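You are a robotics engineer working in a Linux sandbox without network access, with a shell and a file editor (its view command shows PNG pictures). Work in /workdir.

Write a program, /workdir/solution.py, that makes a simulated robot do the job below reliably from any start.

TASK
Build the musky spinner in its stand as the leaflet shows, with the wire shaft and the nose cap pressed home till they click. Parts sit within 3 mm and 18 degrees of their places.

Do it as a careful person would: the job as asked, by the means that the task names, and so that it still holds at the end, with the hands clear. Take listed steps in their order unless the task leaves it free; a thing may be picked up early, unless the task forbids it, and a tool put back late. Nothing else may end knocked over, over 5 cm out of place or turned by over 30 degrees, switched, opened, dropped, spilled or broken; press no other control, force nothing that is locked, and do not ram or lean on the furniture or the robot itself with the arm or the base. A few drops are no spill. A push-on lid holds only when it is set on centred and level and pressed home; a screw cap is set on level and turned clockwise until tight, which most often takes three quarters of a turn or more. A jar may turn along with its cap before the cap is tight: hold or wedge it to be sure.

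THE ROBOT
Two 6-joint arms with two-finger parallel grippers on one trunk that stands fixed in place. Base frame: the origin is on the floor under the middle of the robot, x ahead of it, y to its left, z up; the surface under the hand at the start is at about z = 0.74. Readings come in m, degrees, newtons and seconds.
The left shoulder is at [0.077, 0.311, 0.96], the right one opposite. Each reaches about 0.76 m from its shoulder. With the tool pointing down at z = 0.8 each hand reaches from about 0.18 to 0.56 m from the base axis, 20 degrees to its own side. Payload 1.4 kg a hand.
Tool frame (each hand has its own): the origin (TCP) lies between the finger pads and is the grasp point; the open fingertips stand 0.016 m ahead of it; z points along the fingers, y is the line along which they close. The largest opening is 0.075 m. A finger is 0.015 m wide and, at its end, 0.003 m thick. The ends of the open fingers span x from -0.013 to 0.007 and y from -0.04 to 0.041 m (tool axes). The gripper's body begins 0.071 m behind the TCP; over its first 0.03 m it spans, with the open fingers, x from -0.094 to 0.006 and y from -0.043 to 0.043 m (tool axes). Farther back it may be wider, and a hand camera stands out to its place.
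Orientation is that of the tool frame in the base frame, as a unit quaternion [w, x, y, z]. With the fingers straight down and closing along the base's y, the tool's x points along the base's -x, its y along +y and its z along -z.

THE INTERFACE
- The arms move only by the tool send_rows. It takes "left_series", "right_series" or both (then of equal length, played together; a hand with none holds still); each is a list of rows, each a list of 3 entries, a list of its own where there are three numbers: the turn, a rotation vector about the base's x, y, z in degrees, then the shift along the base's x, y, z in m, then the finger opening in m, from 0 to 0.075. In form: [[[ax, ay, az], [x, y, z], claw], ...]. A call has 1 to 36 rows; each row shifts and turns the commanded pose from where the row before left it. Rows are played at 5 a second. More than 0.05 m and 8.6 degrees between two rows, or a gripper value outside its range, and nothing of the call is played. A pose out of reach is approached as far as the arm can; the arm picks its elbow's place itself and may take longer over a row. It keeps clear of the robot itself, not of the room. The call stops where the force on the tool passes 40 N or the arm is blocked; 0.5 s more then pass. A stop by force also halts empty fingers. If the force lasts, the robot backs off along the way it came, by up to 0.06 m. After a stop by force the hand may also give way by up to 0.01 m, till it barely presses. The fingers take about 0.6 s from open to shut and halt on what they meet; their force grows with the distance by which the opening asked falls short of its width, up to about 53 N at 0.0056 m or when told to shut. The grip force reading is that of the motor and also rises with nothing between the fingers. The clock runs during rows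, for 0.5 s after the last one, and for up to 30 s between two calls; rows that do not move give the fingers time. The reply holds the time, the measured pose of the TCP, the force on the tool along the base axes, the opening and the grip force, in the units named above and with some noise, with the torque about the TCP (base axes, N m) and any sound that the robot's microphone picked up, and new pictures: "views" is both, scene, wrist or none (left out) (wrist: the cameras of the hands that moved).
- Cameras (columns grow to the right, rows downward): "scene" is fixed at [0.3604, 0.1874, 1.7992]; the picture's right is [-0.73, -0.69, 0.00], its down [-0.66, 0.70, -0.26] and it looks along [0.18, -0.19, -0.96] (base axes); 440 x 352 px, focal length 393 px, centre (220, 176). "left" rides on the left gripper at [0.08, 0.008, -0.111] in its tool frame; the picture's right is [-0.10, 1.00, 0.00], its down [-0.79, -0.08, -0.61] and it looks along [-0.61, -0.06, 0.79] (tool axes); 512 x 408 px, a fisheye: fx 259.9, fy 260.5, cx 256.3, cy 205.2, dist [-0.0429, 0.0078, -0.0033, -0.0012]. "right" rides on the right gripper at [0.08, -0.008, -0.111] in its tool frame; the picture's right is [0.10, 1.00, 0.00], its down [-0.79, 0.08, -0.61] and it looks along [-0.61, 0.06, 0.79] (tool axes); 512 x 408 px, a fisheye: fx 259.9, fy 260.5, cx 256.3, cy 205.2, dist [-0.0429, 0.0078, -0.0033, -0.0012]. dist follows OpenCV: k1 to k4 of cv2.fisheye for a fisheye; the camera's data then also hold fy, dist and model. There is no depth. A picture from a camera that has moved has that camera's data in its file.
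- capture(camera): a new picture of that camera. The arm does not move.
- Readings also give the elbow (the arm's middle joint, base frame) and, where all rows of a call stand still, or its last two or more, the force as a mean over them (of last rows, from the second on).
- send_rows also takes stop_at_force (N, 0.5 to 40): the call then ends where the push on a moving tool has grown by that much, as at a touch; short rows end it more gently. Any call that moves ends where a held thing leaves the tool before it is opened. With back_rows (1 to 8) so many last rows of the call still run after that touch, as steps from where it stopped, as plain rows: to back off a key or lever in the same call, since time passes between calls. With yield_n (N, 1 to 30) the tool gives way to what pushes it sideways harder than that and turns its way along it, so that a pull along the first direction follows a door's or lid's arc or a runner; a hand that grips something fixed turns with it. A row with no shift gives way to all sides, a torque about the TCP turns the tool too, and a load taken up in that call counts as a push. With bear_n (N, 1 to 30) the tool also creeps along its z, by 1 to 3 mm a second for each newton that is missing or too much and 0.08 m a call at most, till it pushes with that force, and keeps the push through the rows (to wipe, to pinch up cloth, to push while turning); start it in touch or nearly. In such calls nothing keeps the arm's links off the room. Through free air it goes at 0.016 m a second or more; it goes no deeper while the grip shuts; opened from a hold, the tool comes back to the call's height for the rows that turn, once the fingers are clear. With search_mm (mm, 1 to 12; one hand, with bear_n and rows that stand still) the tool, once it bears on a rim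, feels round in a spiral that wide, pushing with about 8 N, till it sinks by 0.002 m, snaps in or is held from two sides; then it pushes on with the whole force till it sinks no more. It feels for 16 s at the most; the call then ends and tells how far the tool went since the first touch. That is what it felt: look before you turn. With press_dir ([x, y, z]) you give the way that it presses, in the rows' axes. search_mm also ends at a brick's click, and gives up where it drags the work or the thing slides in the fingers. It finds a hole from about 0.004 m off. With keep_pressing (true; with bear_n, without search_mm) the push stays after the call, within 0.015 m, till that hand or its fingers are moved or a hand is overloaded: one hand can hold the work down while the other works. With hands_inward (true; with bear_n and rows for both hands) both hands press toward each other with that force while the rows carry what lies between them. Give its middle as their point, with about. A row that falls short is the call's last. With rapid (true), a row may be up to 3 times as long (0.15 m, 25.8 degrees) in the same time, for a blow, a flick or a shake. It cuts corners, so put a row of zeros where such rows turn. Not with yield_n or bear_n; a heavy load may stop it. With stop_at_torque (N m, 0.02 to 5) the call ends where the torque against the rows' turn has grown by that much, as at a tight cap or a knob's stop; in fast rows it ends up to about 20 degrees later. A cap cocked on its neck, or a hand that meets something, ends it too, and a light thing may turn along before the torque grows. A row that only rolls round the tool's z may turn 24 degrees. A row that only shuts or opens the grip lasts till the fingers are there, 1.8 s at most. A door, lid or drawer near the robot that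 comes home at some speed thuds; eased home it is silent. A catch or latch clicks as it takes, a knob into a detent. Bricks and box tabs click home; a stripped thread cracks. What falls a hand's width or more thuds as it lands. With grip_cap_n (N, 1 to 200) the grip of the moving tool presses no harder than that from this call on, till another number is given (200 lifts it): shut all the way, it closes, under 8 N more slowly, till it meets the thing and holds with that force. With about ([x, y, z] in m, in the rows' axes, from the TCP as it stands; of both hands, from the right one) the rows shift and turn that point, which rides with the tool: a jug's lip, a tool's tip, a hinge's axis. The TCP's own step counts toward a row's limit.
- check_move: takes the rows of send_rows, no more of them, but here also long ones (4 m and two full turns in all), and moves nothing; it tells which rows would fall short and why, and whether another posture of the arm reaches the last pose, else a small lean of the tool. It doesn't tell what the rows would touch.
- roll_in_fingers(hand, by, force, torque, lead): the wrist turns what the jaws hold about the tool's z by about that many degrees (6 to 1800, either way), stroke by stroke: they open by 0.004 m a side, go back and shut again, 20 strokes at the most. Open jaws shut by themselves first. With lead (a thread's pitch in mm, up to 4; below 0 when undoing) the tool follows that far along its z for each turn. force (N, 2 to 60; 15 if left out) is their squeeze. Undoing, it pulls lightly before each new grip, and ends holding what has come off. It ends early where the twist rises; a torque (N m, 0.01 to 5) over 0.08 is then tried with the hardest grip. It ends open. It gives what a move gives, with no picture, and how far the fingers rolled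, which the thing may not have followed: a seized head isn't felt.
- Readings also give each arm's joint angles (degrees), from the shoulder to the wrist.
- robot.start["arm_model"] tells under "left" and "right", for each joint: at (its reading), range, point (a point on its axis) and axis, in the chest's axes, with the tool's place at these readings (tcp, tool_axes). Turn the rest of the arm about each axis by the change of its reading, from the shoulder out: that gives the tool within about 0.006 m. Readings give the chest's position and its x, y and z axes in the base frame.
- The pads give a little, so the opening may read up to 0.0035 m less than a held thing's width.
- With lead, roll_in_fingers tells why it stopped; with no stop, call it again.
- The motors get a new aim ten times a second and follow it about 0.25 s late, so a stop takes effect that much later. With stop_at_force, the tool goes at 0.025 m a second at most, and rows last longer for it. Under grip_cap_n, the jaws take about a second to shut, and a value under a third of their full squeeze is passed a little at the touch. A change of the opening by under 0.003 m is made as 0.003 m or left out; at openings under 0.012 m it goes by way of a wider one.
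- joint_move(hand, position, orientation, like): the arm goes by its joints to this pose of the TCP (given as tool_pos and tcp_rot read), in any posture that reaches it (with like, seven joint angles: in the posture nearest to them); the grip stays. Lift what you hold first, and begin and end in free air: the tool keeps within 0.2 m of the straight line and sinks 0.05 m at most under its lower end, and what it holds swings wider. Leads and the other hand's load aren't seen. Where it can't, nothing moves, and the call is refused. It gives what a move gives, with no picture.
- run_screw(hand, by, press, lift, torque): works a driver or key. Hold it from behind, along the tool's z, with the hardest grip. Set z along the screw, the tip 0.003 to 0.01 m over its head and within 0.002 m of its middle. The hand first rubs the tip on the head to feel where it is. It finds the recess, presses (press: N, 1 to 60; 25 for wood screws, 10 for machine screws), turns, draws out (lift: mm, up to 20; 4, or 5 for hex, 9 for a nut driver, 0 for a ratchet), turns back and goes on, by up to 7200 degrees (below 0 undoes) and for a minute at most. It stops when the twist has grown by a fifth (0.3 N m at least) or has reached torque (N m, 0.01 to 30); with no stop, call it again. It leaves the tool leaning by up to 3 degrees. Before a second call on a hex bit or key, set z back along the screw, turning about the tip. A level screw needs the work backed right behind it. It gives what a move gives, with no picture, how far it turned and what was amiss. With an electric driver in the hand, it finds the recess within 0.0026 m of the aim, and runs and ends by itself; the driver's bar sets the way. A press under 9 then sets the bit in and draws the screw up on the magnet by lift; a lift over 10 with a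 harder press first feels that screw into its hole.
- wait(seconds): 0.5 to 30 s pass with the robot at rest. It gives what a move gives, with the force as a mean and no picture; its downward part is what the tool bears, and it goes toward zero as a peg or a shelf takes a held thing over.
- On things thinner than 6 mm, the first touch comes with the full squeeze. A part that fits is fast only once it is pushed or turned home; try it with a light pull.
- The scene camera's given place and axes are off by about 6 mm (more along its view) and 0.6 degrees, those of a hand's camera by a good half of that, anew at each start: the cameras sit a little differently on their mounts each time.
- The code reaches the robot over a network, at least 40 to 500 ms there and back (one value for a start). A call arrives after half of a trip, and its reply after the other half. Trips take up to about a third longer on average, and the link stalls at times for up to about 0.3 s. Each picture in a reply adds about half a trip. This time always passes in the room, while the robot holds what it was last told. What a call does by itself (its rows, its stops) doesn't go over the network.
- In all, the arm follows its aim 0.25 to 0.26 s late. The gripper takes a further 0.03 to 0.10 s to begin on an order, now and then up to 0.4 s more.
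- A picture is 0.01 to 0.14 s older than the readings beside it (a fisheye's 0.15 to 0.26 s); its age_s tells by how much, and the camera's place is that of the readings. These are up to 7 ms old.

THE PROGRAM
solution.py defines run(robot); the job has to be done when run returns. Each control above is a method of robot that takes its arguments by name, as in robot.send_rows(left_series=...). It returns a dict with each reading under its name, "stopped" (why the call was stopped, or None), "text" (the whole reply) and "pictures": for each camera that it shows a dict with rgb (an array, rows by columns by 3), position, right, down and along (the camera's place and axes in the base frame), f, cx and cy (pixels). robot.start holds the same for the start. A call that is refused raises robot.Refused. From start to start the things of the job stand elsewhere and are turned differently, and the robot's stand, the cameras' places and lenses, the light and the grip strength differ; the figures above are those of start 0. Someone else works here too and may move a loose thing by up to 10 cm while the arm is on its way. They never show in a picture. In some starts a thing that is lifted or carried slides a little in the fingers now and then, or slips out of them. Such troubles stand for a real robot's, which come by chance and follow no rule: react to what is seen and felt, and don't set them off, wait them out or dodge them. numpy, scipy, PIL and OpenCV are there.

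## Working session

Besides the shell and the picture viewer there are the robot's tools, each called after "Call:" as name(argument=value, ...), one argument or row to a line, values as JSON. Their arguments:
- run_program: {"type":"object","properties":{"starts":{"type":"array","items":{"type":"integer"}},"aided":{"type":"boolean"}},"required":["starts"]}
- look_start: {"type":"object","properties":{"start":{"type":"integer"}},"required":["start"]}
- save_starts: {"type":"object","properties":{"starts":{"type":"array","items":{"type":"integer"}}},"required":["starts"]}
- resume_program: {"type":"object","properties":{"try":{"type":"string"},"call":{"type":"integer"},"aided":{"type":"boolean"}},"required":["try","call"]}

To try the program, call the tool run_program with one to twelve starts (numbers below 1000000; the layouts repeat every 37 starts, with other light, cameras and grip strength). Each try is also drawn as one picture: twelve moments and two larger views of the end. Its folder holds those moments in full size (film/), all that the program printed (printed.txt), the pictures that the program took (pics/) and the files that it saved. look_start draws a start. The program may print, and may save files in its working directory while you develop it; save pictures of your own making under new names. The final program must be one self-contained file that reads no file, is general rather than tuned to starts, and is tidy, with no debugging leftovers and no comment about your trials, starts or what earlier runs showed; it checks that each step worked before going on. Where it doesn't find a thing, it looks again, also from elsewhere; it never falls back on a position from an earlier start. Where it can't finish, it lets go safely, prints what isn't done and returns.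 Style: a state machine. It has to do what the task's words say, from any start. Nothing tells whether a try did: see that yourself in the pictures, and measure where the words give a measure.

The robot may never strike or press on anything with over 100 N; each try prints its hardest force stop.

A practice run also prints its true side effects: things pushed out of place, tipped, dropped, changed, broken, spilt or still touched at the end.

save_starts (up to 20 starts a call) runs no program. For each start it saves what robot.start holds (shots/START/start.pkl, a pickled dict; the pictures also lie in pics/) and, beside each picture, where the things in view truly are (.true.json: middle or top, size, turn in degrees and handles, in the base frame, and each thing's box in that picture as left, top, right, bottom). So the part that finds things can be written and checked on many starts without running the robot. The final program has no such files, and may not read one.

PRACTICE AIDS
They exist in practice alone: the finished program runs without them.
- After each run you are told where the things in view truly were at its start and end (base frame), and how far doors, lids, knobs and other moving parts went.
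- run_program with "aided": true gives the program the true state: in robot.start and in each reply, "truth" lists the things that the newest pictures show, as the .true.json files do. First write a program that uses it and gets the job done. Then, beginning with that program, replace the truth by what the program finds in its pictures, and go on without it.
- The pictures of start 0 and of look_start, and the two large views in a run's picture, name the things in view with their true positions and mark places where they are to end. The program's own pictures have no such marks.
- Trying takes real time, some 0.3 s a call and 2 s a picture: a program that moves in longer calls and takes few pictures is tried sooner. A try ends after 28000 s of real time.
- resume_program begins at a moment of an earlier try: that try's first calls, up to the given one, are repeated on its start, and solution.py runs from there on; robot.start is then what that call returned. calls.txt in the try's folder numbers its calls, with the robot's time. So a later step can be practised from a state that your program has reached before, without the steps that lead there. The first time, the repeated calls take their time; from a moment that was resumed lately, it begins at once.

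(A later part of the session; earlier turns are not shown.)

```bash
cd /workdir && cat src/c_vision.py
```

```text
# ---------------------------------------------------------------- fitting shapes to pictures

class Frame:
    """A pose that a fit may change. spread: how far, as shifts and turns in the given axes."""

    def __init__(self, T, spread=(0,) * 6, axes=None):
        self.T = np.array(T, float)
        self.loosen(spread, axes)

    def loosen(self, spread, axes=None):
        self.prior = self.T.copy()
        basis = np.kron(np.eye(2), np.eye(3) if axes is None else axes) * np.asarray(spread, float)
        self.basis = basis[:, np.asarray(spread) > 0]
        self.x = np.zeros(self.basis.shape[1])
        self.information = np.eye(len(self.x))
        return self

    def step(self, dx):
        self.x = self.x + dx
        self.T = nudged(self.prior, self.basis @ self.x)

    @property
    def p(self):
        return self.T[:3, 3]


class Body(Frame):
    """A rigid thing made of convex pieces."""

    def __init__(self, pieces, T, spread=(0,) * 6, axes=None, weight=1.0):
        super().__init__(T, spread, axes)
        self.pieces, self.weight = pieces, weight


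class View(Frame):
    """A fisheye picture and the pose of its camera."""

    def __init__(self, picture, T, spread=(0,) * 6):
        super().__init__(T, spread)
        self.focal = np.array([picture['f'], picture.get('fy', picture['f'])], float)
        self.centre = np.array([picture['cx'], picture['cy']], float)
        self.lens = picture['dist']
        rgb = np.asarray(picture['rgb'], np.float32)
        rgb = rgb * (100 / np.percentile(rgb[::4, ::4].mean(2), 75))
        self.image = cv2.GaussianBlur(rgb, (0, 0), 0.6)
        self.height, self.width = rgb.shape[:2]
        step = np.linalg.norm(self.image[40:-40:3, 92:-90:3] - self.image[40:-40:3, 90:-92:3], axis=2)
        self.grain = max(1.0, float(np.median(step)))
        self.own = []
        self.tensor = None

    def bend(self, angle):
        a, k = np.minimum(angle, 1.3) ** 2, self.lens
        return 1 + a * (k[0] + a * (k[1] + a * (k[2] + a * k[3])))

    def pixels(self, Y):
        """Pixels of points given in the camera's frame."""
        r = np.hypot(Y[..., 0], Y[..., 1]) + 1e-12
        angle = np.arctan2(r, Y[..., 2])
        return Y[..., :2] * (angle * self.bend(angle) / r)[..., None] * self.focal + self.centre

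    def project(self, X):
        return self.pixels((np.asarray(X, float) - self.p) @ self.T[:3, :3])

    def trace(self, corners):
        """The whole pixels along a closed figure with these corners."""
        X = np.vstack([np.linspace(a, b, 25) for a, b in zip(corners, np.roll(corners, -1, 0))])
        return np.round(self.project(X)).astype(np.int32)

    def directions(self, uv):
        """Directions of pixels in the camera's frame."""
        x = (np.asarray(uv, float) - self.centre) / self.focal
        r = np.hypot(x[..., 0], x[..., 1]) + 1e-12
        angle = r
        for _ in range(6):
            angle = r / self.bend(angle)
        return np.concatenate([x * (np.sin(angle) / r)[..., None], np.cos(angle)[..., None]], -1)

    def rays(self, uv):
        return self.directions(uv) @ self.T[:3, :3].T

    def inside(self, uv, margin=3):
        d = uv - self.centre
        return ((uv[..., 0] > margin) & (uv[..., 0] < self.width - 1 - margin)
                & (uv[..., 1] > margin) & (uv[..., 1] < self.height - 1 - margin)
                & (np.hypot(d[..., 0], d[..., 1]) < 0.96 * self.focal[0] - margin))

    def sample(self, uv, image=None):
        image = self.image if image is None else image
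        grid = np.asarray(uv, np.float32)
        flat = grid.reshape(-1, grid.shape[-2], 2)
        out = cv2.remap(image, flat, None, cv2.INTER_LINEAR, borderMode=cv2.BORDER_REPLICATE)
        return out.reshape(grid.shape[:-1] + image.shape[2:])

    def own_outlines(self):
        found = [Outline(self, body, piece, 8.0) for body in self.own for piece in body.pieces]
        return [o for o in found if len(o.X)]

    def edge_support(self, uv, normal):
        """From 0 to 1: how clearly the picture has an edge with that normal at these pixels."""
        if self.tensor is None:
            gx, gy = (cv2.Sobel(self.image, cv2.CV_32F, i, 1 - i, scale=0.25) for i in (1, 0))
            self.tensor = np.dstack([(gx * gx).sum(2), (gx * gy).sum(2), (gy * gy).sum(2)])
        J = self.sample(uv, self.tensor)
        nx, ny = normal[..., 0], normal[..., 1]
        across = J[..., 0] * nx * nx + 2 * J[..., 1] * nx * ny + J[..., 2] * ny * ny
        strength = np.sqrt(np.maximum(0, across - 2 * (J[..., 0] + J[..., 2] - across)))
        return strength / (strength + 5 * self.grain)


class Outline:
    """Points along the silhouette of one piece in one view."""

    def __init__(self, view, body, piece, spacing):
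        self.body, self.piece = body, piece
        M = inverse(view.T) @ body.T
        Y = apply(M, piece.points)
        middle = Y.mean(0)
        self.X = np.zeros((0, 3))
        if Y[:, 2].max() < 0.01:
            return
        if piece.kind == 'solid':
            along = unit(middle)
            first = unit(cross(along, [0.3, 1.0, 0.1]))
            flat = Y @ np.array([first, cross(along, first)]).T / np.maximum(Y @ along, 1e-3)[:, None]
            order = cv2.convexHull(flat.astype(np.float32), returnPoints=False)[:, 0]
            order = np.append(order, order[0])
        else:
            order = np.arange(len(Y))
        corners, rays = piece.points[order], unit(Y[order])
        length = np.append(0, np.cumsum(np.linalg.norm(np.diff(rays, axis=0), axis=1))) * view.focal[0]
        count = int(np.clip(length[-1] / spacing, 6, 120))
        s = (np.arange(2 * count + 1) / (2 * count)) * length[-1]
        X = np.column_stack([np.interp(s, length, corners[:, i]) for i in range(3)])
        Y = apply(M, X)
        uv = view.pixels(Y)
        tangent = unit(uv[2::2] - uv[:-2:2])
        self.polygon, self.X, self.uv = uv.astype(np.float32), X[1::2], uv[1::2]
        self.low, self.high = uv.min(0), uv.max(0)
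        self.depth, self.distance = np.linalg.norm(Y[1::2], axis=1), np.linalg.norm(middle)
        self.normal = np.column_stack([tangent[:, 1], -tangent[:, 0]])
        self.usable = view.inside(self.uv) & (piece.kind == 'solid' or Y[1::2, 2] > 0.01)
        if piece.zone is not None:
            self.usable &= piece.zone(self.X)

    def covers(self, uv):
        """Which pixels lie in this silhouette."""
        near = np.flatnonzero(((uv > self.low) & (uv < self.high)).all(1))
        out = np.zeros(len(uv), bool)
        out[near] = [cv2.pointPolygonTest(self.polygon, p, False) > 0 for p in uv[near].tolist()]
        return out


def outlines(view, bodies, spacing=2.5):
    """The silhouettes of the bodies, with the hidden stretches marked as not usable."""
    found = [Outline(view, body, piece, spacing) for body in bodies + view.own for piece in body.pieces]
    found = [o for o in found if len(o.X) and view.inside(o.uv, -30).any()]
    solids = [o for o in found if o.piece.kind == 'solid']
    low, high = np.array([o.low for o in solids]) - 4, np.array([o.high for o in solids]) + 4
    for o in found:
        o.usable &= o.body.weight > 0 and o.piece.colour is not None
        if not solids or not o.usable.any():
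            continue
        gap = (3.5 if o.piece.kind == 'wire' else 1.8) * o.normal
        for k in np.flatnonzero(((low < o.high) & (high > o.low)).all(1)):
            other = solids[k]
            if other is o:
                continue
            if other.piece.colour == o.piece.colour and other.body is o.body:
                o.usable &= ~other.covers(o.uv + gap)
            else:
                behind = o.depth > other.distance - other.piece.bulge
                if behind.any():
                    o.usable &= ~(behind & (other.covers(o.uv + gap) | other.covers(o.uv - gap)))
    return [o for o in found if o.usable.any()]


def ridge_profile(profile):
    """How much each sample differs from both its neighbours 3 pixels away (samples every half pixel)."""
    before, after = profile[:, 6:-6] - profile[:, :-12], profile[:, 6:-6] - profile[:, 12:]
    return np.maximum(0, np.linalg.norm(before + after, axis=2) - np.linalg.norm(before - after, axis=2)) / 2


def find_edges(view, o, reach):
    """For each usable point of an outline: the offset of the nearest clear edge, and its strength."""
    uv, normal = o.uv[o.usable], o.normal[o.usable]
    pad = 3.0 if o.piece.kind == 'wire' else 0.75
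    s = np.arange(-reach - 0.5 - pad, reach + 0.51 + pad, 0.5)
    points = uv[:, None] + normal[:, None] * s[:, None]
    along = 0.7 * normal[:, None, ::-1] * [1, -1]
    profile = (view.sample(points + along) + view.sample(points - along)) / 2
    if o.piece.kind == 'wire':
        strength, s = ridge_profile(profile), s[6:-6]
    else:
        strength, s = np.linalg.norm(profile[:, 3:] - profile[:, :-3], axis=2), s[:-3] + 0.75
    a, b, c = strength[:, :-2], strength[:, 1:-1], strength[:, 2:]
    score = ((b >= a) & (b > c)) * b / (b + 6 * view.grain) * np.exp(-0.5 * (s[1:-1] / (0.8 * reach)) ** 2)
    rows, best = np.arange(len(uv)), score.argmax(1)
    a, b, c = a[rows, best], b[rows, best], c[rows, best]
    offset = s[1:-1][best] + 0.25 * (a - c) / np.minimum(a - 2 * b + c, -1e-6)
    clear = (score[rows, best] > 0) * np.clip(b / view.grain / 2.5 - 0.6, 0, 1)
    return np.clip(offset, -reach - 1, reach + 1), clear


def fit(views, bodies, reaches=(5, 3, 2, 1.5)):
    """Moves the loose views and bodies till the silhouettes lie on the pictures' edges.

    Sets body.seen: for each view, the numbers of outline points that are in sight and that match."""
    frames = [f for f in views + bodies + [b for v in views for b in v.own] if len(f.x)]
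    ends = np.cumsum([0] + [len(f.x) for f in frames])
    slot = {id(f): slice(a, b) for f, a, b in zip(frames, ends, ends[1:])}
    for reach in reaches:
        planes = []
        for view in views:
            for o in outlines(view, bodies):
                offset, clear = find_edges(view, o, reach)
                normal = o.normal[o.usable]
                uv = o.uv[o.usable] + normal * offset[:, None]
                plane = unit(cross(view.directions(uv), view.directions(uv + normal[:, ::-1] * [1, -1])))
                planes.append((view, o.body, o.X[o.usable], plane, clear))
        scale = max(0.45, 0.3 * reach)
        for _ in range(3):
            H = np.eye(ends[-1])
            g = np.concatenate([f.x for f in frames] + [[]])
            for body in bodies + [b for v in views for b in v.own]:
                body.seen = np.zeros((len(views), 2))
            for view, body, X, plane, clear in planes:
                W = apply(body.T, X)
                arm = W - view.p
                slope = plane @ view.T[:3, :3].T * (view.focal[0] / np.linalg.norm(arm, axis=1))[:, None]
                miss = (slope * arm).sum(1)
                body.seen[views.index(view)] += len(X), (clear * (np.abs(miss) < 1)).sum()
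                weight = body.weight * clear / (1 + (miss / scale) ** 2) ** 2 / (2 * scale) ** 2
                J = np.zeros((len(X), ends[-1]))
                if len(body.x):
                    J[:, slot[id(body)]] = np.hstack([slope, cross(W - body.p, slope)]) @ body.basis
                if len(view.x):
                    J[:, slot[id(view)]] = -np.hstack([slope, cross(arm, slope)]) @ view.basis
                H += J.T @ (J * weight[:, None])
                g += J.T @ (weight * miss)
            if not frames:
                return
            dx = -np.linalg.solve(H, g)
            for f in frames:
                f.step(dx[slot[id(f)]])
    covariance = np.linalg.inv(H)
    for f in frames:
        f.information = np.linalg.inv(covariance[slot[id(f)], slot[id(f)]])


def match(body, view=slice(None)):
    """The share of a fitted body's visible outline that lies on edges."""
    total, good = body.seen[view].reshape(-1, 2).sum(0)
    return good / max(total, 12)


def best_shift(view, bodies, reach, others=()):
    """The picture shift, up to the reach in pixels, that best lays the bodies' outlines on edges."""
    found = [o for o in outlines(view, list(bodies) + list(others), 3.5) if o.body in bodies
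             and o.piece.kind != 'wire']
    if not found:
        return np.zeros(2), 0.0
    uv = np.vstack([o.uv[o.usable] for o in found])
    normal = np.vstack([o.normal[o.usable] for o in found])
    steps = np.arange(-round(reach), round(reach) + 1)
    shifts = np.array(list(itertools.product(steps, steps)), float)
    score = view.edge_support(uv + shifts[:, None], normal).mean(1)
    best = np.argmax(score * (1 - 0.15 * (shifts ** 2).sum(1) / reach ** 2))
    return shifts[best], float(score[best])


def slide(view, frame, bodies, point, reach, others=()):
    """Coarse fit: moves the frame, a body or the view, so that the bodies round the point meet the picture."""
    shift, score = best_shift(view, bodies, reach, others)
    ray = view.rays(view.project(point) + shift)
    across = np.eye(3) - np.outer(ray, ray)
    J = across @ np.hstack([np.eye(3), cross(np.eye(3), point - frame.p).T]) @ frame.basis
    wanted = across @ (point - view.p)
    frame.step(np.linalg.lstsq(J, wanted if frame is view else -wanted, rcond=1e-3)[0])
    return score


def sweep(views, body, offsets, others=()):
    """For each offset of the body: how well its outlines lie on the edges of the views."""
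    total, count = np.zeros(len(offsets)), np.full(len(offsets), 15.0)
    for view in views:
        found = [o for o in outlines(view, [body] + list(others), 4.0) if o.body is body]
        if found:
            X = apply(body.T, np.vstack([o.X[o.usable] for o in found]))
            uv = view.project(X + np.asarray(offsets)[:, None])
            seen = view.inside(uv)
            total += (view.edge_support(uv, np.vstack([o.normal[o.usable] for o in found])) * seen).sum(1)
            count += seen.sum(1)
    return total / count


def grid(reach, step):
    """Level offsets out to the reach."""
    s = np.arange(-round(reach / step), round(reach / step) + 1) * step
    return np.array([(x, y, 0.0) for x in s for y in s if math.hypot(x, y) <= reach + 1e-9])
```

```bash
cd /workdir && cat src/d_hand.py
```

```text
# ---------------------------------------------------------------- one arm

class Trouble(Exception):
    """A step did not work out; the state machine decides what to try next."""


class Hand:
    """An arm with its gripper and camera. Poses are true ones, in the frame of the board."""
    # Errors between readings and truth: joint zeros, place of the shoulder, tool, sag, gear play.
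    USUAL = np.concatenate([np.zeros(10), [-0.7 * DEG], np.zeros(7), np.radians([.04, .05, .25, -.11, -.03, -.035])])
    SPREAD = np.concatenate([np.radians([4, 1, 1, 3, 3, 3]), [.04, .04, .003], np.radians([.5, .5, .01]),
                             [.0007] * 3, np.radians([.15] * 3), np.radians([.02, .03, .15, .03, .02, .02])])
    PLAY = 0.125 * DEG
    FRICTION = np.radians([.1, .24, .14, .14, .06, .05])
    STIFFNESS = np.array([80.0, 80.0, 80.0, 10.0, 10.0, 10.0])

    def __init__(self, robot, name):
        self.robot, self.name = robot, name
        self.side = 1 if name == 'left' else -1
        self.chain = Chain(self.side)
        self.origin = np.zeros(3)
        self.errors, self.drift = self.USUAL.copy(), pose()
        self.q, self.play = None, np.zeros(6)
        self.load, self.way = np.zeros(6), np.zeros(6)
        self.read(robot.start)
        self.aim, self.claw = self.q.copy(), 0.075
        self.mount = inverse(self.chain.forward(self.q)) @ self.camera_as_read(robot.start['pictures'][name])
        self.held, self.clicked = None, False

    @staticmethod
    def camera_as_read(picture):
        U, _, V = np.linalg.svd(np.array([picture['right'], picture['down'], picture['along']], float).T)
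        return pose(picture['position'], U @ V)

    def read(self, reply):
        """Takes the joint angles from a reply, sharpened by the finer readings of the tool's pose."""
        w, x, y, z = reply[self.name + '_tcp_rot']
        tool = pose(reply[self.name + '_tool_pos'], Rotation.from_quat([x, y, z, w]).as_matrix())
        q = np.radians(np.delete(reply[self.name + '_joint angles'], 2))
        T, J = self.chain.jacobian(q)
        weight = np.repeat([5.0, 0.7], 3)
        q = q + np.linalg.lstsq(np.vstack([J * weight[:, None], np.eye(6)]),
                                np.append(difference(tool, T) * weight, np.zeros(6)), rcond=None)[0]
        self.pass_through(q)
        self.opening = reply[self.name + '_opening']
        self.force = np.array(reply[self.name + '_wrist_force'])

    def pass_through(self, q):
        if self.q is not None:
            self.play = np.clip(self.play + (q - self.q) / self.PLAY, -1, 1)
        self.q = q

    # -- from readings to truth and back

    def bent(self, q, play, errors):
        """The true joint angles at these readings."""
        T, points, axes = self.chain.links(q)
        masses = np.array([1.5, 1.0, 0.45, 0.4, 0.6])
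        centres = np.vstack([(points[1:5] + points[2:]) / 2, apply(T, [-0.04, 0, -0.09])])
        outward = cross(axes[1], UP)
        torque = [9.81 * masses[j - 1:] @ ((centres[j - 1:] - points[j]) @ outward) for j in (1, 2, 3)]
        true = q + errors[:6]
        true[1:4] += errors[18:21] * torque
        true[[0, 4, 5]] += errors[21:] * play[[0, 4, 5]]
        return true

    def base(self, errors):
        shoulder = self.chain.points[0]
        return self.drift @ nudged(pose(shoulder - self.origin), errors[6:12]) @ pose(-shoulder)

    def tool_at(self, q, play=None, errors=None):
        errors = self.errors if errors is None else errors
        true = self.bent(q, self.play if play is None else play, errors)
        return self.base(errors) @ self.chain.forward(true) @ nudged(pose(), errors[12:18])

    @property
    def T(self):
        return self.tool_at(self.q)

    @property
    def shoulder(self):
        return apply(self.base(self.errors), self.chain.points[0])

    def bearing(self, point):
        return yaw_of(point - self.shoulder)

    def solve(self, T, near=None, slack=0.0):
        """The readings at which the tool is truly at T, or None."""
        goal = inverse(self.base(self.errors)) @ T @ inverse(nudged(pose(), self.errors[12:18]))
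        true = self.chain.solve(goal, None if near is None else near + self.errors[:6], slack)
        if true is None:
            return None
        q = true - self.errors[:6]
        q = q + true - self.bent(q, self.play, self.errors)
        room = 3 * DEG + slack
        return q if ((q > Chain.LOW - room) & (q < Chain.HIGH + room)).all() else None

    def calibrate(self, misses, rounds=3):
        """Fits the errors so that misses(errors), in standard deviations, become small."""
        for _ in range(rounds):
            r = misses(self.errors)
            J = np.array([misses(self.errors + 1e-3 * d) - r for d in np.diag(self.SPREAD)]).T / 1e-3
            x, dx = (self.errors - self.USUAL) / self.SPREAD, np.zeros(len(self.SPREAD))
            for k in range(5):
                w = 1 / (1 + ((r + J @ dx) / 2.5) ** 2) if k else np.ones(len(r))
                dx = -np.linalg.solve(J.T @ (J * w[:, None]) + np.eye(len(x)), J.T @ (w * r) + x)
            self.errors = self.errors + dx * self.SPREAD

    # -- moving

    def give(self, force, point=None):
        """How far the joints' aims have to lead for the tool to exert this force at a point."""
        T, J = self.chain.jacobian(self.q + self.errors[:6])
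        lever = np.zeros(3) if point is None else point - self.T[:3, 3]
        return J.T @ np.append(force, cross(lever, force)) / self.STIFFNESS

    def play_rows(self, aims, hold=0, picture=False, **options):
        """Leads the joints' aims through these angles, a row each, and reads where the arm has got to."""
        poses = [self.chain.forward(q) for q in [self.aim] + list(aims)]
        places = np.round([T[:3, 3] - poses[0][:3, 3] for T in poses], 4)
        rows = [[np.degrees(difference(b, a)[3:]).tolist(), step.tolist(), float(self.claw)]
                for a, b, step in zip(poses, poses[1:], np.diff(places, axis=0))]
        rows += [[[0, 0, 0], [0, 0, 0], float(self.claw)]] * max(hold, 3 * picture)
        for aim in aims[:-2]:
            self.pass_through(aim - self.load - np.clip(aim - self.load - self.q, -self.FRICTION, self.FRICTION))
        for first in range(0, len(rows), 36):
            views = 'wrist' if picture and first + 36 >= len(rows) else 'none'
            reply = self.robot.send_rows(**{self.name + '_series': rows[first:first + 36]}, views=views, **options)
            self.clicked |= re.search('heard:.*(snap|click)', reply['text']) is not None
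            if reply['stopped']:
                self.read(reply)
                self.aim, self.load = self.q, np.zeros(6)
                raise Trouble(reply['stopped'])
        self.read(reply)
        self.aim = aims[-1] if len(aims) else self.aim
        return reply

    def drive(self, path, **options):
        """Makes the joints follow a path, leading them by their load and their friction."""
        start, aims = self.q, []
        for last, q in zip([start] + path, path):
            self.way = np.clip(self.way + (q - last) / (0.25 * DEG), -1, 1)
            aims.append(q + self.load + self.way * self.FRICTION)
        reply = self.play_rows(aims, **options)
        surprise = self.aim - self.q - self.load - self.way * self.FRICTION
        self.load = self.load + (0.9 if np.abs(self.q - start).max() > 5 * DEG else 0.55) * surprise
        return reply

    def follow(self, corners, speed=0.03, **options):
        """Goes through joint angles on straight lines of the joints, easing in and out of each."""
        path, last = [], self.q
        for q in corners:
            mid = self.chain.forward((last + q) / 2)
            span = np.abs(difference(self.chain.forward(q), mid)) + np.abs(difference(mid, self.chain.forward(last)))
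            n = math.ceil(max(np.linalg.norm(span[:3]) / speed, np.linalg.norm(span[3:]) / (5 * DEG),
                              np.abs(q - last).max() / (6 * DEG), 0.5) + 1)
            s = np.arange(1, n + 1) / n
            path += [last + (q - last) * t for t in s - 0.25 * np.sin(2 * math.pi * s) / (2 * math.pi)]
            last = q
        return self.drive(path, **options)

    def line(self, T, step):
        """Joint angles along the straight way of the tool to T."""
        start = self.T
        d = difference(T, start)
        n = math.ceil(max(np.linalg.norm(d[:3]) / step, np.linalg.norm(d[3:]) / (3 * DEG), 1e-3))
        path = [self.q]
        for k in range(1, n + 1):
            path.append(self.solve(nudged(start, d * k / n), path[-1], slack=3 * DEG))
            if path[-1] is None:
                raise Trouble(f'the {self.name} arm cannot reach')
        return path[1:]

    def glide(self, T, step=0.006, **options):
        return self.drive(self.line(T, step), **options)

    def settle(self, T, within=1 * MM, tries=3):
        """Goes to T, and corrects till the pads are that near to their place."""
        for _ in range(tries):
            self.glide(T, 0.003)
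            if np.linalg.norm(apply(self.T, PAD) - apply(T, PAD)) < within:
                break

    def grip(self, opening, force=200, **options):
        self.claw = float(np.clip(opening, 0, 0.075))
        return self.play_rows([], hold=3, grip_cap_n=force, **options)

    # -- seeing

    def view(self, reply=None):
        """The hand camera's picture from a reply, or a new one, at the pose that the readings give."""
        if reply is None or self.name not in reply['pictures']:
            reply = self.robot.capture(camera=self.name)
        view = View(reply['pictures'][self.name], self.T @ self.mount)
        view.hand, view.q, view.play, view.tool = self, self.q, self.play, self.T
        view.own = [Body(gripper(self.opening), self.T, weight=0)]
        return view

    def find_mount(self):
        """Places the camera on the gripper by the outlines of the open fingers."""
        view = View(self.robot.capture(camera=self.name)['pictures'][self.name], self.mount, [.0025] * 3 + [.004] * 3)
        fingers = Body(gripper(self.opening), pose())
        slide(view, view, [fingers], np.zeros(3), 14)
        fit([view], [fingers], (6, 4, 3, 2, 1.5))
        if match(fingers) > 0.8:
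            self.mount = view.T
        return match(fingers) > 0.8

    # -- room

    def bones(self, q):
        """The joints of the arm from the shoulder to the gripper, and the tool's pose."""
        T, points, _ = self.chain.links(q + self.errors[:6])
        base = self.base(self.errors)
        return apply(base, points[1:]), base @ T

    def camera_box(self):
        return apply(self.mount, [0, 0, -0.01])

    def hull(self, opening):
        """Points on the gripper and its camera, in the tool's frame."""
        finger = np.vstack([p.skin for p in FINGER_PIECES]) + [0, opening / 2, 0]
        ball = self.camera_box() + 0.018 * unit([d for d in itertools.product((-1, 0, 1), repeat=3) if any(d)])
        return np.vstack([finger, finger * [1, -1, 1], ball] + [p.skin for p in HAND_PIECES])

    def cloud(self, q=None, opening=None):
        """Points on the whole arm, for the other one to keep clear of."""
        joints, T = self.bones(self.q if q is None else q)
        spine = np.vstack([np.linspace(a, b, 7) for a, b in zip(joints, joints[1:])])
        flesh = spine[:, None] + 0.045 * np.vstack([np.eye(3), -np.eye(3)])
        return np.vstack([flesh.reshape(-1, 3), apply(T, self.hull(self.opening if opening is None else opening))])


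class Room:
    """Distances between one arm and a cloud of points, the ground and what stands round the board."""

    def __init__(self, hand, points, opening, cargo=None, floor=-1.0):
        self.hand, self.points, self.opening, self.cargo, self.floor = hand, points, opening, cargo, floor
        self.hull = hand.hull(opening)

    def of_tool(self, T, ease=0.0):
        """ease: so much is added to the distances of the fingertips, which are placed more exactly."""
        local = apply(inverse(T), self.points)
        local = local[(np.abs(local - [0, 0, -0.06]) < [0.14, 0.11, 0.125]).all(1)]
        gaps = [0.05]
        if len(local):
            folded = np.column_stack([local[:, 0], np.abs(local[:, 1]) - self.opening / 2, local[:, 2]])
            gaps += [piece.distance(folded).min() + ease * share for piece, share in zip(FINGER_PIECES, (1, 1, 0.5))]
            gaps += [piece.distance(local).min() for piece in HAND_PIECES]
            gaps.append(np.linalg.norm(local - self.hand.camera_box(), axis=1).min() - 0.018)
        X = apply(T, self.hull) + UP * ease * (self.hull[:, 2:] > -0.012)
        if self.cargo is not None:
            load = apply(T, self.cargo)
            near = self.points[((self.points > load.min(0) - 0.03) & (self.points < load.max(0) + 0.03)).all(1)]
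            if len(near):
                gaps.append(cKDTree(load).query(near)[0].min() - 2 * MM)
            X = np.vstack([X, load])
        gaps.append((X[:, 2] - np.maximum(ground(X), self.floor)).min())
        return min(gaps + [zone.distance(X).min() for zone in KEEP_OUT])

    def of_arm(self, q, ease=0.0):
        joints, T = self.hand.bones(q)
        gap = min(self.of_tool(T, ease), joints[:, 2].min() - 0.05)
        high = self.points[self.points[:, 2] > joints[:, 2].min() - 0.09]
        if len(high):
            for a, b in zip(joints, joints[1:]):
                t = np.clip((high - a) @ (b - a) / ((b - a) @ (b - a)), 0, 1)
                gap = min(gap, np.linalg.norm(high - a - t[:, None] * (b - a), axis=1).min() - 0.045)
        return gap

    def passable(self, a, b, margins):
        """Whether the straight line of the joints from a to b keeps clear; margins hold at its ends."""
        length = np.abs(b - a) @ [.55, .55, .45, .27, .2, .14]
        s = 0.0
        while s < length:
            needed = min(0.022, margins[0] + 0.1 * s, margins[1] + 0.1 * (length - s))
            gap = self.of_arm(a + (b - a) * s / length)
            if gap < needed:
                return False
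            s += max(gap, 0.012)
        return True

    def route(self, goal):
        """Corners of a clear way of the joints to the goal, or None."""
        hand = self.hand
        nodes = [hand.q, goal]
        for q, (up, back) in itertools.product(nodes[:2], ((.04, 0), (.1, 0), (0, .06), (.06, .1), (.16, .12))):
            T = hand.tool_at(q)
            nodes.append(hand.solve(shifted(T, up * UP - back * unit((T[:3, 3] - hand.shoulder) * [1, 1, 0])), q))
        for swing, posture in itertools.product((-15, 10, 35), ((-5, 105, 45), (15, 70, 20))):
            nodes.append(np.radians([swing, *posture, 90, 0]))
        nodes = [q for q in nodes if q is not None]
        margins = [min(0.022, self.of_arm(q) - 2 * MM) for q in nodes]
        reach = np.array([.55, .55, .45, .27, .2, .14])
        queue, done = [(0.0, 0.0, [0])], set()
        while queue:
            _, cost, way = heapq.heappop(queue)
            here = way[-1]
            if here in done or (len(way) > 1 and not self.passable(
                    nodes[way[-2]], nodes[here], (margins[way[-2]], margins[here]))):
                continue
            if here == 1:
                return [nodes[k] for k in way[1:]]
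            done.add(here)
            for k in range(1, len(nodes)):
                if k not in done and (k == 1 or margins[k] > 0.012):
                    further = cost + np.linalg.norm((nodes[k] - nodes[here]) * reach) + 0.03
                    heapq.heappush(queue, (further + np.linalg.norm((goal - nodes[k]) * reach), further, way + [k]))
        return None
```

```bash
cd /workdir && cat src/e_bench.py src/f_plan.py
```

```text
# ---------------------------------------------------------------- what is where

def coloured(view, colour):
    """Which pixels have that colour; None for the greys, which only their outlines tell from the ground."""
    r, g, b = cv2.split(view.image + 6)
    tests = {'red': lambda: (r > 2 * g) & (r > 1.8 * b) & (g < 1.45 * b) & (r > 40),
             'green': lambda: (g > 1.3 * r) & (g > 1.5 * b) & (g > 35),
             'purple': lambda: (b > 1.5 * g) & (r > 1.15 * g) & (b > 35),
             'orange': lambda: (r > 1.55 * g) & (g > 1.45 * b) & (r > 40),
             'brass': lambda: (r > 1.05 * g) & (r < 1.55 * g) & (g > 1.7 * b) & (r > 40)}
    return tests[colour]() if colour in tests else None


def colour_spots(view):
    """Directions, in the camera's frame, of the red, green and purple spots of a picture."""
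    spots = {}
    for colour in ('red', 'green', 'purple'):
        _, _, stats, centres = cv2.connectedComponentsWithStats(coloured(view, colour).astype(np.uint8))
        spots[colour] = np.vstack([view.directions(centres[1:][stats[1:, 4] >= 8]), [0, 0, -1]])
    return spots


def spot_misses(view, camera):
    """For each coloured part of the kit: how far the nearest spot of its colour is from where it should show."""
    misses = []
    for design in (GREEN, FIRST_RED, SECOND_RED, BULLET, SHAFT):
        away = view.spots[design.pieces[0].colour] - unit(apply(inverse(camera), design.seat + UP * design.height / 2))
        misses.append(away[np.argmin((away * away).sum(1))])
    return np.array(misses)


def resting(design, place, tilt, yaw):
    """The pose of a part that rests with its middle over a place."""
    R = yawed(yaw) @ rot([tilt * DEG, 0, 0])
    X = np.vstack([piece.points for piece in design.pieces]) @ R.T
    middle = (X.max(0) + X.min(0)) / 2 * [1, 1, 0]
    return pose(np.append(place[:2], float(ground(place)) - X[:, 2].min()) - middle, R)


def middle_of(body):
    return apply(body.T, np.mean([piece.points.mean(0) for piece in body.pieces if piece.kind == 'solid'], 0))


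def skin_of(pieces, T):
    return apply(T, np.vstack([piece.skin for piece in pieces]))


class Bench:
    """The two hands and all that they know of the things on the table."""

    def __init__(self, robot):
        self.robot = robot
        self.hands = [Hand(robot, 'left'), Hand(robot, 'right')]
        self.things = {d: Body(d.pieces, pose(d.seat)) for d in LEAFLET if d.seat is not None}
        self.pegs = Body(PEGS, pose())
        self.missing = {STAND, SKIRT, LARGE_SPOON, SMALL_SPOON}
        self.views = []

    def other(self, hand):
        return self.hands[hand is self.hands[0]]

    def scenery(self, *without):
        """The known things as bodies that stay where they are in a fit."""
        return [self.pegs] + [Body(b.pieces, b.T) for d, b in self.things.items() if d not in without]

    def obstacles(self, *without):
        return np.vstack([skin_of(b.pieces, b.T) for b in self.scenery(*without)])

    def room(self, hand, opening=None, without=(), alone=False, careful=False, extra=()):
        """careful: keep above all loose things, as some of them have not been found yet."""
        points = np.vstack([self.obstacles(*without), *extra])
        if not alone:
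            other = self.other(hand)
            points = np.vstack([points, other.cloud()])
            if other.held:
                points = np.vstack([points, skin_of(other.held.pieces, other.T @ other.held.T)])
        cargo = skin_of(hand.held.pieces, hand.held.T) if hand.held else None
        return Room(hand, points, hand.opening if opening is None else opening, cargo, 0.065 if careful else -1.0)

    def travel(self, hand, goal, speed=0.035, without=(), **options):
        """Takes a hand to joint angles by a clear way, parking the other one if that is in the way."""
        hand.drift = pose()
        for attempt in range(2):
            room = self.room(hand, max(hand.opening, hand.claw), without, careful=bool(self.missing))
            way = room.route(goal) if room.of_arm(goal) > 2 * MM else None
            if way:
                return hand.follow(way, speed, **options)
            if attempt == 0:
                self.park(self.other(hand))
        raise Trouble(f'no clear way for the {hand.name} hand')

    def park(self, hand):
        goal, hand.drift = np.radians([-12, -5, 100, 50, 90, 0]), pose()
        if np.abs(hand.q - goal).max() > 5 * DEG:
            way = self.room(hand, max(hand.opening, hand.claw)).route(goal)
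            if way is None:
                raise Trouble(f'no clear way to park the {hand.name} hand')
            hand.follow(way, 0.04)

    # -- finding the board and the errors of the arms

    def first_look(self):
        """Pictures from poses that are high and near enough to be safe before anything is known."""
        def go(hand, x, y, z, heading, pitch, roll, **options):
            s = hand.side
            q = hand.chain.solve(pose([x, 0.05 + s * y, z], tool_axes(s * heading * DEG, pitch * DEG, s * roll * DEG)))
            return hand.follow([q], 0.04, hold=2, **options)

        for hand in self.hands:
            for pitch in (65, 78, 50):
                go(hand, 0.37, 0.3 - 0.05 * hand.side, 1.05, 0, pitch, 0)
                if hand.find_mount():
                    break
            else:
                raise Trouble(f'the {hand.name} camera does not show the fingers clearly')
        for hand in self.hands:
            for spot in ((.34, .26, .93, -40, 28, 18), (.29, .2, 1.0, -15, 3, 0), (.37, .07, .93, -12, 22, -22),
                         (.28, .03, .95, -40, 10, 0), (.35, .16, .99, 15, 12, 22), (.36, .22, .92, -5, 15, -20)):
                self.views.append(hand.view(go(hand, *spot, picture=True)))
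            go(hand, 0.27, 0.38, 1.02, 0, 20, 0)

    def find_board(self):
        """Places the board, and with it both arms, by the kit's coloured parts."""
        for view in self.views:
            view.spots = colour_spots(view)

        def support(shift):
            misses = np.vstack([spot_misses(v, shifted(v.T, -shift)) for v in self.views])
            return np.exp(-0.5 * (misses ** 2).sum(1) / 0.07 ** 2).sum()

        origin = max(grid(0.24, 0.03) + [0.48, 0.05, 0.749], key=support)
        for hand in self.hands:
            hand.origin = origin
            views = [v for v in self.views if v.hand is hand]

            def misses(errors):
                return np.vstack([spot_misses(v, hand.tool_at(v.q, v.play, errors) @ hand.mount) for v in views])

            for width in (0.09, 0.05, 0.025, 0.012):
                weight = 3 / width / (1 + (misses(hand.errors) ** 2).sum(1, keepdims=True) / width ** 2)
                hand.calibrate(lambda errors: (misses(errors) * weight).ravel(), 2)
            if (np.linalg.norm(misses(hand.errors), axis=1) < 0.015).sum() < 2 * len(views):
                raise Trouble('the kit is not in sight')

    def register(self, view, shift=0.7 * MM, turn=0.15 * DEG, reaches=(3, 2, 1.5), loose=(), without=()):
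        """Corrects a view's pose by the known things in it; loose bodies are fitted along with it."""
        view.tool = view.hand.tool_at(view.q, view.play)
        view.T = view.tool @ view.hand.mount
        view.own[0].T = view.tool
        view.loosen([shift] * 3 + [turn] * 3)
        known = self.scenery(*without) + [Body(board_edges(view.p), pose(), weight=0.3)]
        fit([view], known + list(loose), reaches)
        view.own[0].T = view.T @ inverse(view.hand.mount)
        view.matched = sum(b.seen[0, 1] for b in known[:-1])
        view.covariance = view.basis @ np.linalg.inv(view.information) @ view.basis.T
        view.loosen([0] * 6)
        return view

    def refine_arms(self, reaches):
        """Fits the arms' errors to the outlines of the kit in all pictures so far."""
        for hand in self.hands:
            views = [self.register(v, 4 * MM, 1 * DEG, reaches) for v in self.views if v.hand is hand]
            views = [v for v in views if v.matched > 40]
            if len(views) < 4:
                raise Trouble('the kit does not show clearly')
            floor = np.diag([0.4 * MM] * 3 + [0.07 * DEG] * 3) ** 2
            roots = [np.linalg.cholesky(np.linalg.inv(4 * v.covariance + floor)).T for v in views]
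            hand.calibrate(lambda errors: np.concatenate([
                root @ difference(hand.tool_at(v.q, v.play, errors) @ hand.mount, v.T)
                for v, root in zip(views, roots)]))
        for view in self.views:
            self.register(view)

    # -- looking

    def vantage(self, point, hands, seen_from=(), distances=(0.2, 0.26, 0.34), elevations=(50, 35, 65), dip=20,
                without=(), extra=()):
        """A hand and its joint angles for a clear view of a point, from a side not yet used.

        dip: how far under the camera's axis the point is to show. extra: more points to keep clear of."""
        options = []
        for hand, turn, (i, distance), (j, elevation) in itertools.product(
                hands, range(-90, 91, 15), enumerate(distances), enumerate(elevations)):
            heading = hand.bearing(point) + turn * DEG
            sight = yawed(heading) @ [math.cos(elevation * DEG), 0, -math.sin(elevation * DEG)]
            apart = [angle_between(sight, s) / DEG for s in seen_from]
            sameness = max([0] + [max(60 - a, 2 * (a - 75)) for a in apart])
            reach = np.linalg.norm((point - hand.shoulder)[:2])
            options.append((abs(turn) / 60 + 0.6 * i + 0.3 * j + sameness / 12 + 4 * reach, len(options),
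                            hand, heading, sight, distance, elevation))
        rooms = {hand: self.room(hand, alone=True, careful=bool(self.missing), extra=extra) for hand in hands}
        solids = self.obstacles(*without) - point
        for _, _, hand, heading, sight, distance, elevation in sorted(options):
            along = -solids @ sight
            if ((along > 0.02) & (np.linalg.norm(solids + along[:, None] * sight, axis=1) < 0.008)).sum() > 3:
                continue
            R = tool_axes(heading, (53 + dip - elevation) * DEG)
            q = hand.solve(pose(point - distance * sight - R @ hand.mount[:3, 3], R))
            if q is not None and rooms[hand].of_arm(q) > 0.015:
                return hand, q
        return None

    def look_at(self, point, hands, count=1, **options):
        """Registered views of a point from different sides."""
        views = []
        for _ in range(count):
            choice = self.vantage(point, hands, [unit(point - v.p) for v in views], **options)
            if choice:
                hand, q = choice
                views.append(self.register(hand.view(self.travel(hand, q, picture=True)),
                                           without=options.get('without', ())))
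        return views

    def scan(self):
        """Views of the whole board from near by."""
        views = []
        for hand in self.hands:
            self.park(self.other(hand))
            for x, y, count in ((-0.09, 0.19, 1), (0.09, 0.22, 2), (0.11, 0.03, 2), (-0.07, 0.03, 1)):
                views += self.look_at(np.array([x, y * hand.side, 0.01]), [hand], count, distances=(0.24, 0.3, 0.38))
        return views

    # -- finding a part

    def evidence(self, design, view):
        """Per pixel: how much it looks like the part, and whether it shows anything but known things."""
        like = coloured(view, design.colour)
        free = np.ones(view.image.shape[:2], np.uint8)
        for body in self.scenery(design) + view.own:
            for piece in body.pieces:
                o = Outline(view, body, piece, 5.0)
                if len(o.X):
                    corners = np.round(o.polygon).astype(np.int32)
                    cv2.polylines(free, [corners], False, 0, 8)
                    if piece.kind == 'solid':
                        cv2.fillPoly(free, [corners], 0)
        if like is None:
            smooth = cv2.GaussianBlur(view.image, (0, 0), 0.6)
            slope = np.linalg.norm(np.dstack([cv2.Sobel(smooth, -1, i, 1 - i, scale=0.25) for i in (0, 1)]), axis=2)
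            like = np.clip(slope / (view.grain + 0.035 * smooth.mean(2)) - 0.8, 0, 1)
            for corners in (np.column_stack([RIM * MM, [z] * 4]) for z in (0, TABLE)):
                cv2.polylines(free, [view.trace(corners)], True, 0, 6)
            cv2.polylines(free, [view.trace(LABEL)], True, 0, 6)
            cv2.fillPoly(free, [view.trace(LABEL)], 0)
            free *= cv2.fillPoly(np.zeros_like(free), [view.trace(FIELD)], 1)
        return np.dstack([like * free, free]).astype(np.float32)

    def likely_places(self, design, views, count):
        """Places where the views agree that there is something like the part."""
        step = 3 * MM
        X = np.stack(np.meshgrid(np.arange(-0.18, 0.23, step), np.arange(-0.3, 0.295, step), [0.0], indexing='ij'),
                     -1)[:, :, 0]
        size = np.ptp(np.vstack([p.points for p in design.pieces if p.colour == design.colour]), axis=0)
        heights = [0.03, 0.05] if design is STAND else np.array([0.3, 0.7]) * size.min()
        total = np.zeros(X.shape[:2] + (len(heights), 2))
        for view in views:
            image = self.evidence(design, view)
            for k, height in enumerate(heights):
                X[..., 2] = ground(X) + height
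                uv = view.project(X)
                nearness = np.minimum(1, 0.25 / np.linalg.norm(X - view.p, axis=2)) ** 2
                total[:, :, k] += view.sample(uv, image) * (view.inside(uv, 8) * nearness)[..., None]
        score = ((total[..., 0] / (total[..., 1] + 0.1 * len(views))) ** 2).sum(2)
        score = cv2.GaussianBlur(score, (0, 0), size.max() / 5 / step)
        places = []
        for _ in range(count):
            places.append(X.reshape(-1, 3)[score.argmax()].copy())
            score[np.linalg.norm((X - places[-1])[..., :2], axis=2) < 0.03] = -1
        return places

    def loosened(self, design, T, shift=3 * MM, turn=6 * DEG):
        """A body for a part at about T, free in the ways in which it can differ from that."""
        if not design.bladed and T[2, 2] > 0.99:
            return Body(design.pieces, T, [shift, shift, shift / 4, turn / 6, turn / 6, 0])
        return Body(design.pieces, T, [shift] * 3 + [turn, turn, turn * design.bladed], T[:3, :3])

    def best_views(self, views, point, count):
        """The views that show a point best, from different sides."""
        def worth(view):
            o = view.project(point)
            hidden = any(line.covers(o[None])[0] for line in view.own_outlines())
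            return (view.inside(o, 12) and not hidden) / np.linalg.norm(point - view.p)

        worths, chosen = {v: worth(v) for v in views}, []
        while len(chosen) < count and worths and max(worths.values()) > 0:
            chosen.append(max(worths, key=worths.get))
            for v in worths:
                worths[v] *= min(1, angle_between(point - v.p, point - chosen[-1].p) / (40 * DEG))
            del worths[chosen[-1]]
        return chosen

    def identify(self, design, views, place):
        """The part's best fit round a place, and how well it matches."""
        views = self.best_views(views, place, 4)
        others = [Body([p for p in b.pieces if np.linalg.norm(apply(b.T, p.points.mean(0)) - place) < 0.15],
                       b.T, weight=0) for b in self.scenery(design)]
        offsets, guesses = grid(0.024, 0.002), []
        for tilt in design.rests:
            yaws = range(0, 360, 12) if tilt else range(0, 180, 12) if design.bladed else [0]
            for yaw in yaws:
                T = resting(design, place, tilt, yaw * DEG)
                score = sweep(views[:3], Body(design.pieces, T), offsets, others)
                guesses.append((score.max(), shifted(T, offsets[score.argmax()])))
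        best = (0.0, None)
        for _, T in sorted(guesses, key=lambda g: -g[0])[:3]:
            body = self.loosened(design, T, 4 * MM, 8 * DEG)
            fit(views, [body] + others, (5, 4, 3))
            fit([copy.copy(v).loosen([0.5 * MM] * 3 + [0.1 * DEG] * 3) for v in views], [body] + others, (3, 2, 1.5))
            if match(body) > best[0]:
                best = (match(body), body)
        return best

    def search(self, design, views):
        """The part's best fit anywhere on or beside the board, and how well it matches."""
        best = (0.0, None)
        for place in self.likely_places(design, views, 5):
            best = max(best, self.identify(design, views, place), key=lambda found: found[0])
            if best[0] > 0.65:
                break
        return best

    def measure(self, design):
        """Places a loose part exactly, by two close views."""
        T = self.things[design].T
        point = middle_of(self.things[design])
        views = self.look_at(point, self.hands, 2, distances=(0.17, 0.21, 0.26, 0.34), without=[design])
        body = self.loosened(design, T, 2 * MM, 5 * DEG)
        others = [Body(b.pieces, b.T, weight=0) for b in self.scenery(design)]
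        fit(views, [body] + others, (5, 3))
        fit([v.loosen([0.4 * MM] * 3 + [0.08 * DEG] * 3) for v in views], [body] + others, (3, 2, 1.5))
        if match(body) < 0.5:
            raise Trouble(f'the {design.name} is not where it was')
        self.things[design] = Body(design.pieces, body.T)


# ---------------------------------------------------------------- how to hold a part

STANDOFF, LIFT, EASE = 30 * MM, 36 * MM, 4 * MM


def pinch(design, azimuth, lean, flipped=False):
    """The tool's pose in the part's frame, with the pads on the part's axis."""
    R = tool_axes(azimuth, lean, math.pi * flipped)
    return pose(UP * design.pinch_height - R @ PAD, R)


def backed(T, distance):
    return shifted(T, -distance * T[:3, 2])


class Grasp:
    """A way for one hand to take a part. held is the part's pose in the tool's frame."""

    def __init__(self, hand, design, T, part, cost):
        self.hand, self.T, self.held, self.cost = hand, T, inverse(T) @ part, cost
        self.opening = design.width + 13 * MM
        self.lean = angle_between(self.held[:3, 2], [0, 0, -1])


class Planner:
    """Chooses grasps, and poses at the stand, that the arms can reach without touching anything."""

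    def __init__(self, bench):
        self.bench = bench

    def grasps(self, design, part, leans, flips=(False,), suits=lambda grasp: 0.0, hands=None):
        """Clear grasps of a part at that pose, the best first. suits gives a further cost, or None."""
        options = []
        for hand, azimuth, (rank, lean), flip in itertools.product(
                hands or self.bench.hands, range(0, 360, 10), enumerate(leans), flips):
            T = part @ pinch(design, azimuth * DEG, lean * DEG, flip)
            if T[2, 2] > -0.42 or abs(T[2, 1]) > 0.4:
                continue
            tips = apply(T, [(x, y, 0.0137) for x in (-0.0045, 0.007) for y in (-0.014, 0.014)])
            sunk = (ground(tips) + 2 * MM - tips[:, 2]).max() / -T[2, 2]
            T = backed(T, max(sunk, 0))
            q = hand.solve(T) if sunk < 3 * MM else None
            if q is not None:
                cost = hand.chain.strain(q) + 0.25 * rank + 3 * abs(T[2, 1]) + q[1] ** 2 * 0.5
                options.append((cost, len(options), Grasp(hand, design, T, part, cost), q))
        itself = [skin_of(design.pieces, part)]
        rooms = {hand: self.bench.room(hand, design.width + 13 * MM, [design], alone=True, extra=itself)
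                 for hand in self.bench.hands}
        ready = []
        for cost, index, grasp, q in sorted(options):
            while ready and ready[0][0] < cost:
                yield heapq.heappop(ready)[2]
            room, hand = rooms[grasp.hand], grasp.hand
            gap = min(room.of_tool(backed(grasp.T, s), EASE) for s in (0, 0.008, 0.018))
            if gap < 4.5 * MM:
                continue
            grasp.q = hand.solve(backed(grasp.T, STANDOFF), q)
            if grasp.q is None or hand.solve(shifted(grasp.T, LIFT * UP), q) is None:
                continue
            further = suits(grasp) if room.of_arm(grasp.q) > 8 * MM and room.of_arm(q, EASE) > 4 * MM else None
            if further is not None:
                grasp.cost = cost + further + max(0, 9 - gap / MM) * 0.3
                heapq.heappush(ready, (grasp.cost, index, grasp))
        while ready:
            yield heapq.heappop(ready)[2]

    def turn_at(self, hand, held, place, heights, yaws):
        """The best of these turns for a held part that goes down over a place, and its cost; or None."""
        best = None
        for yaw, extra in yaws:
            poses = [pose(place + UP * z, yawed(yaw)) @ inverse(held) for z in heights]
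            swerve = abs(wrap(yaw_of(poses[0][:3, 2]) - hand.bearing(place)))
            if swerve < 80 * DEG and (best is None or extra + swerve ** 2 < best[1]):
                postures = [hand.solve(T) for T in poses]
                if all(q is not None for q in postures):
                    cost = extra + swerve ** 2 + max(hand.chain.strain(q) for q in postures)
                    if best is None or cost < best[1]:
                        best = (yaw, cost)
        return best
```

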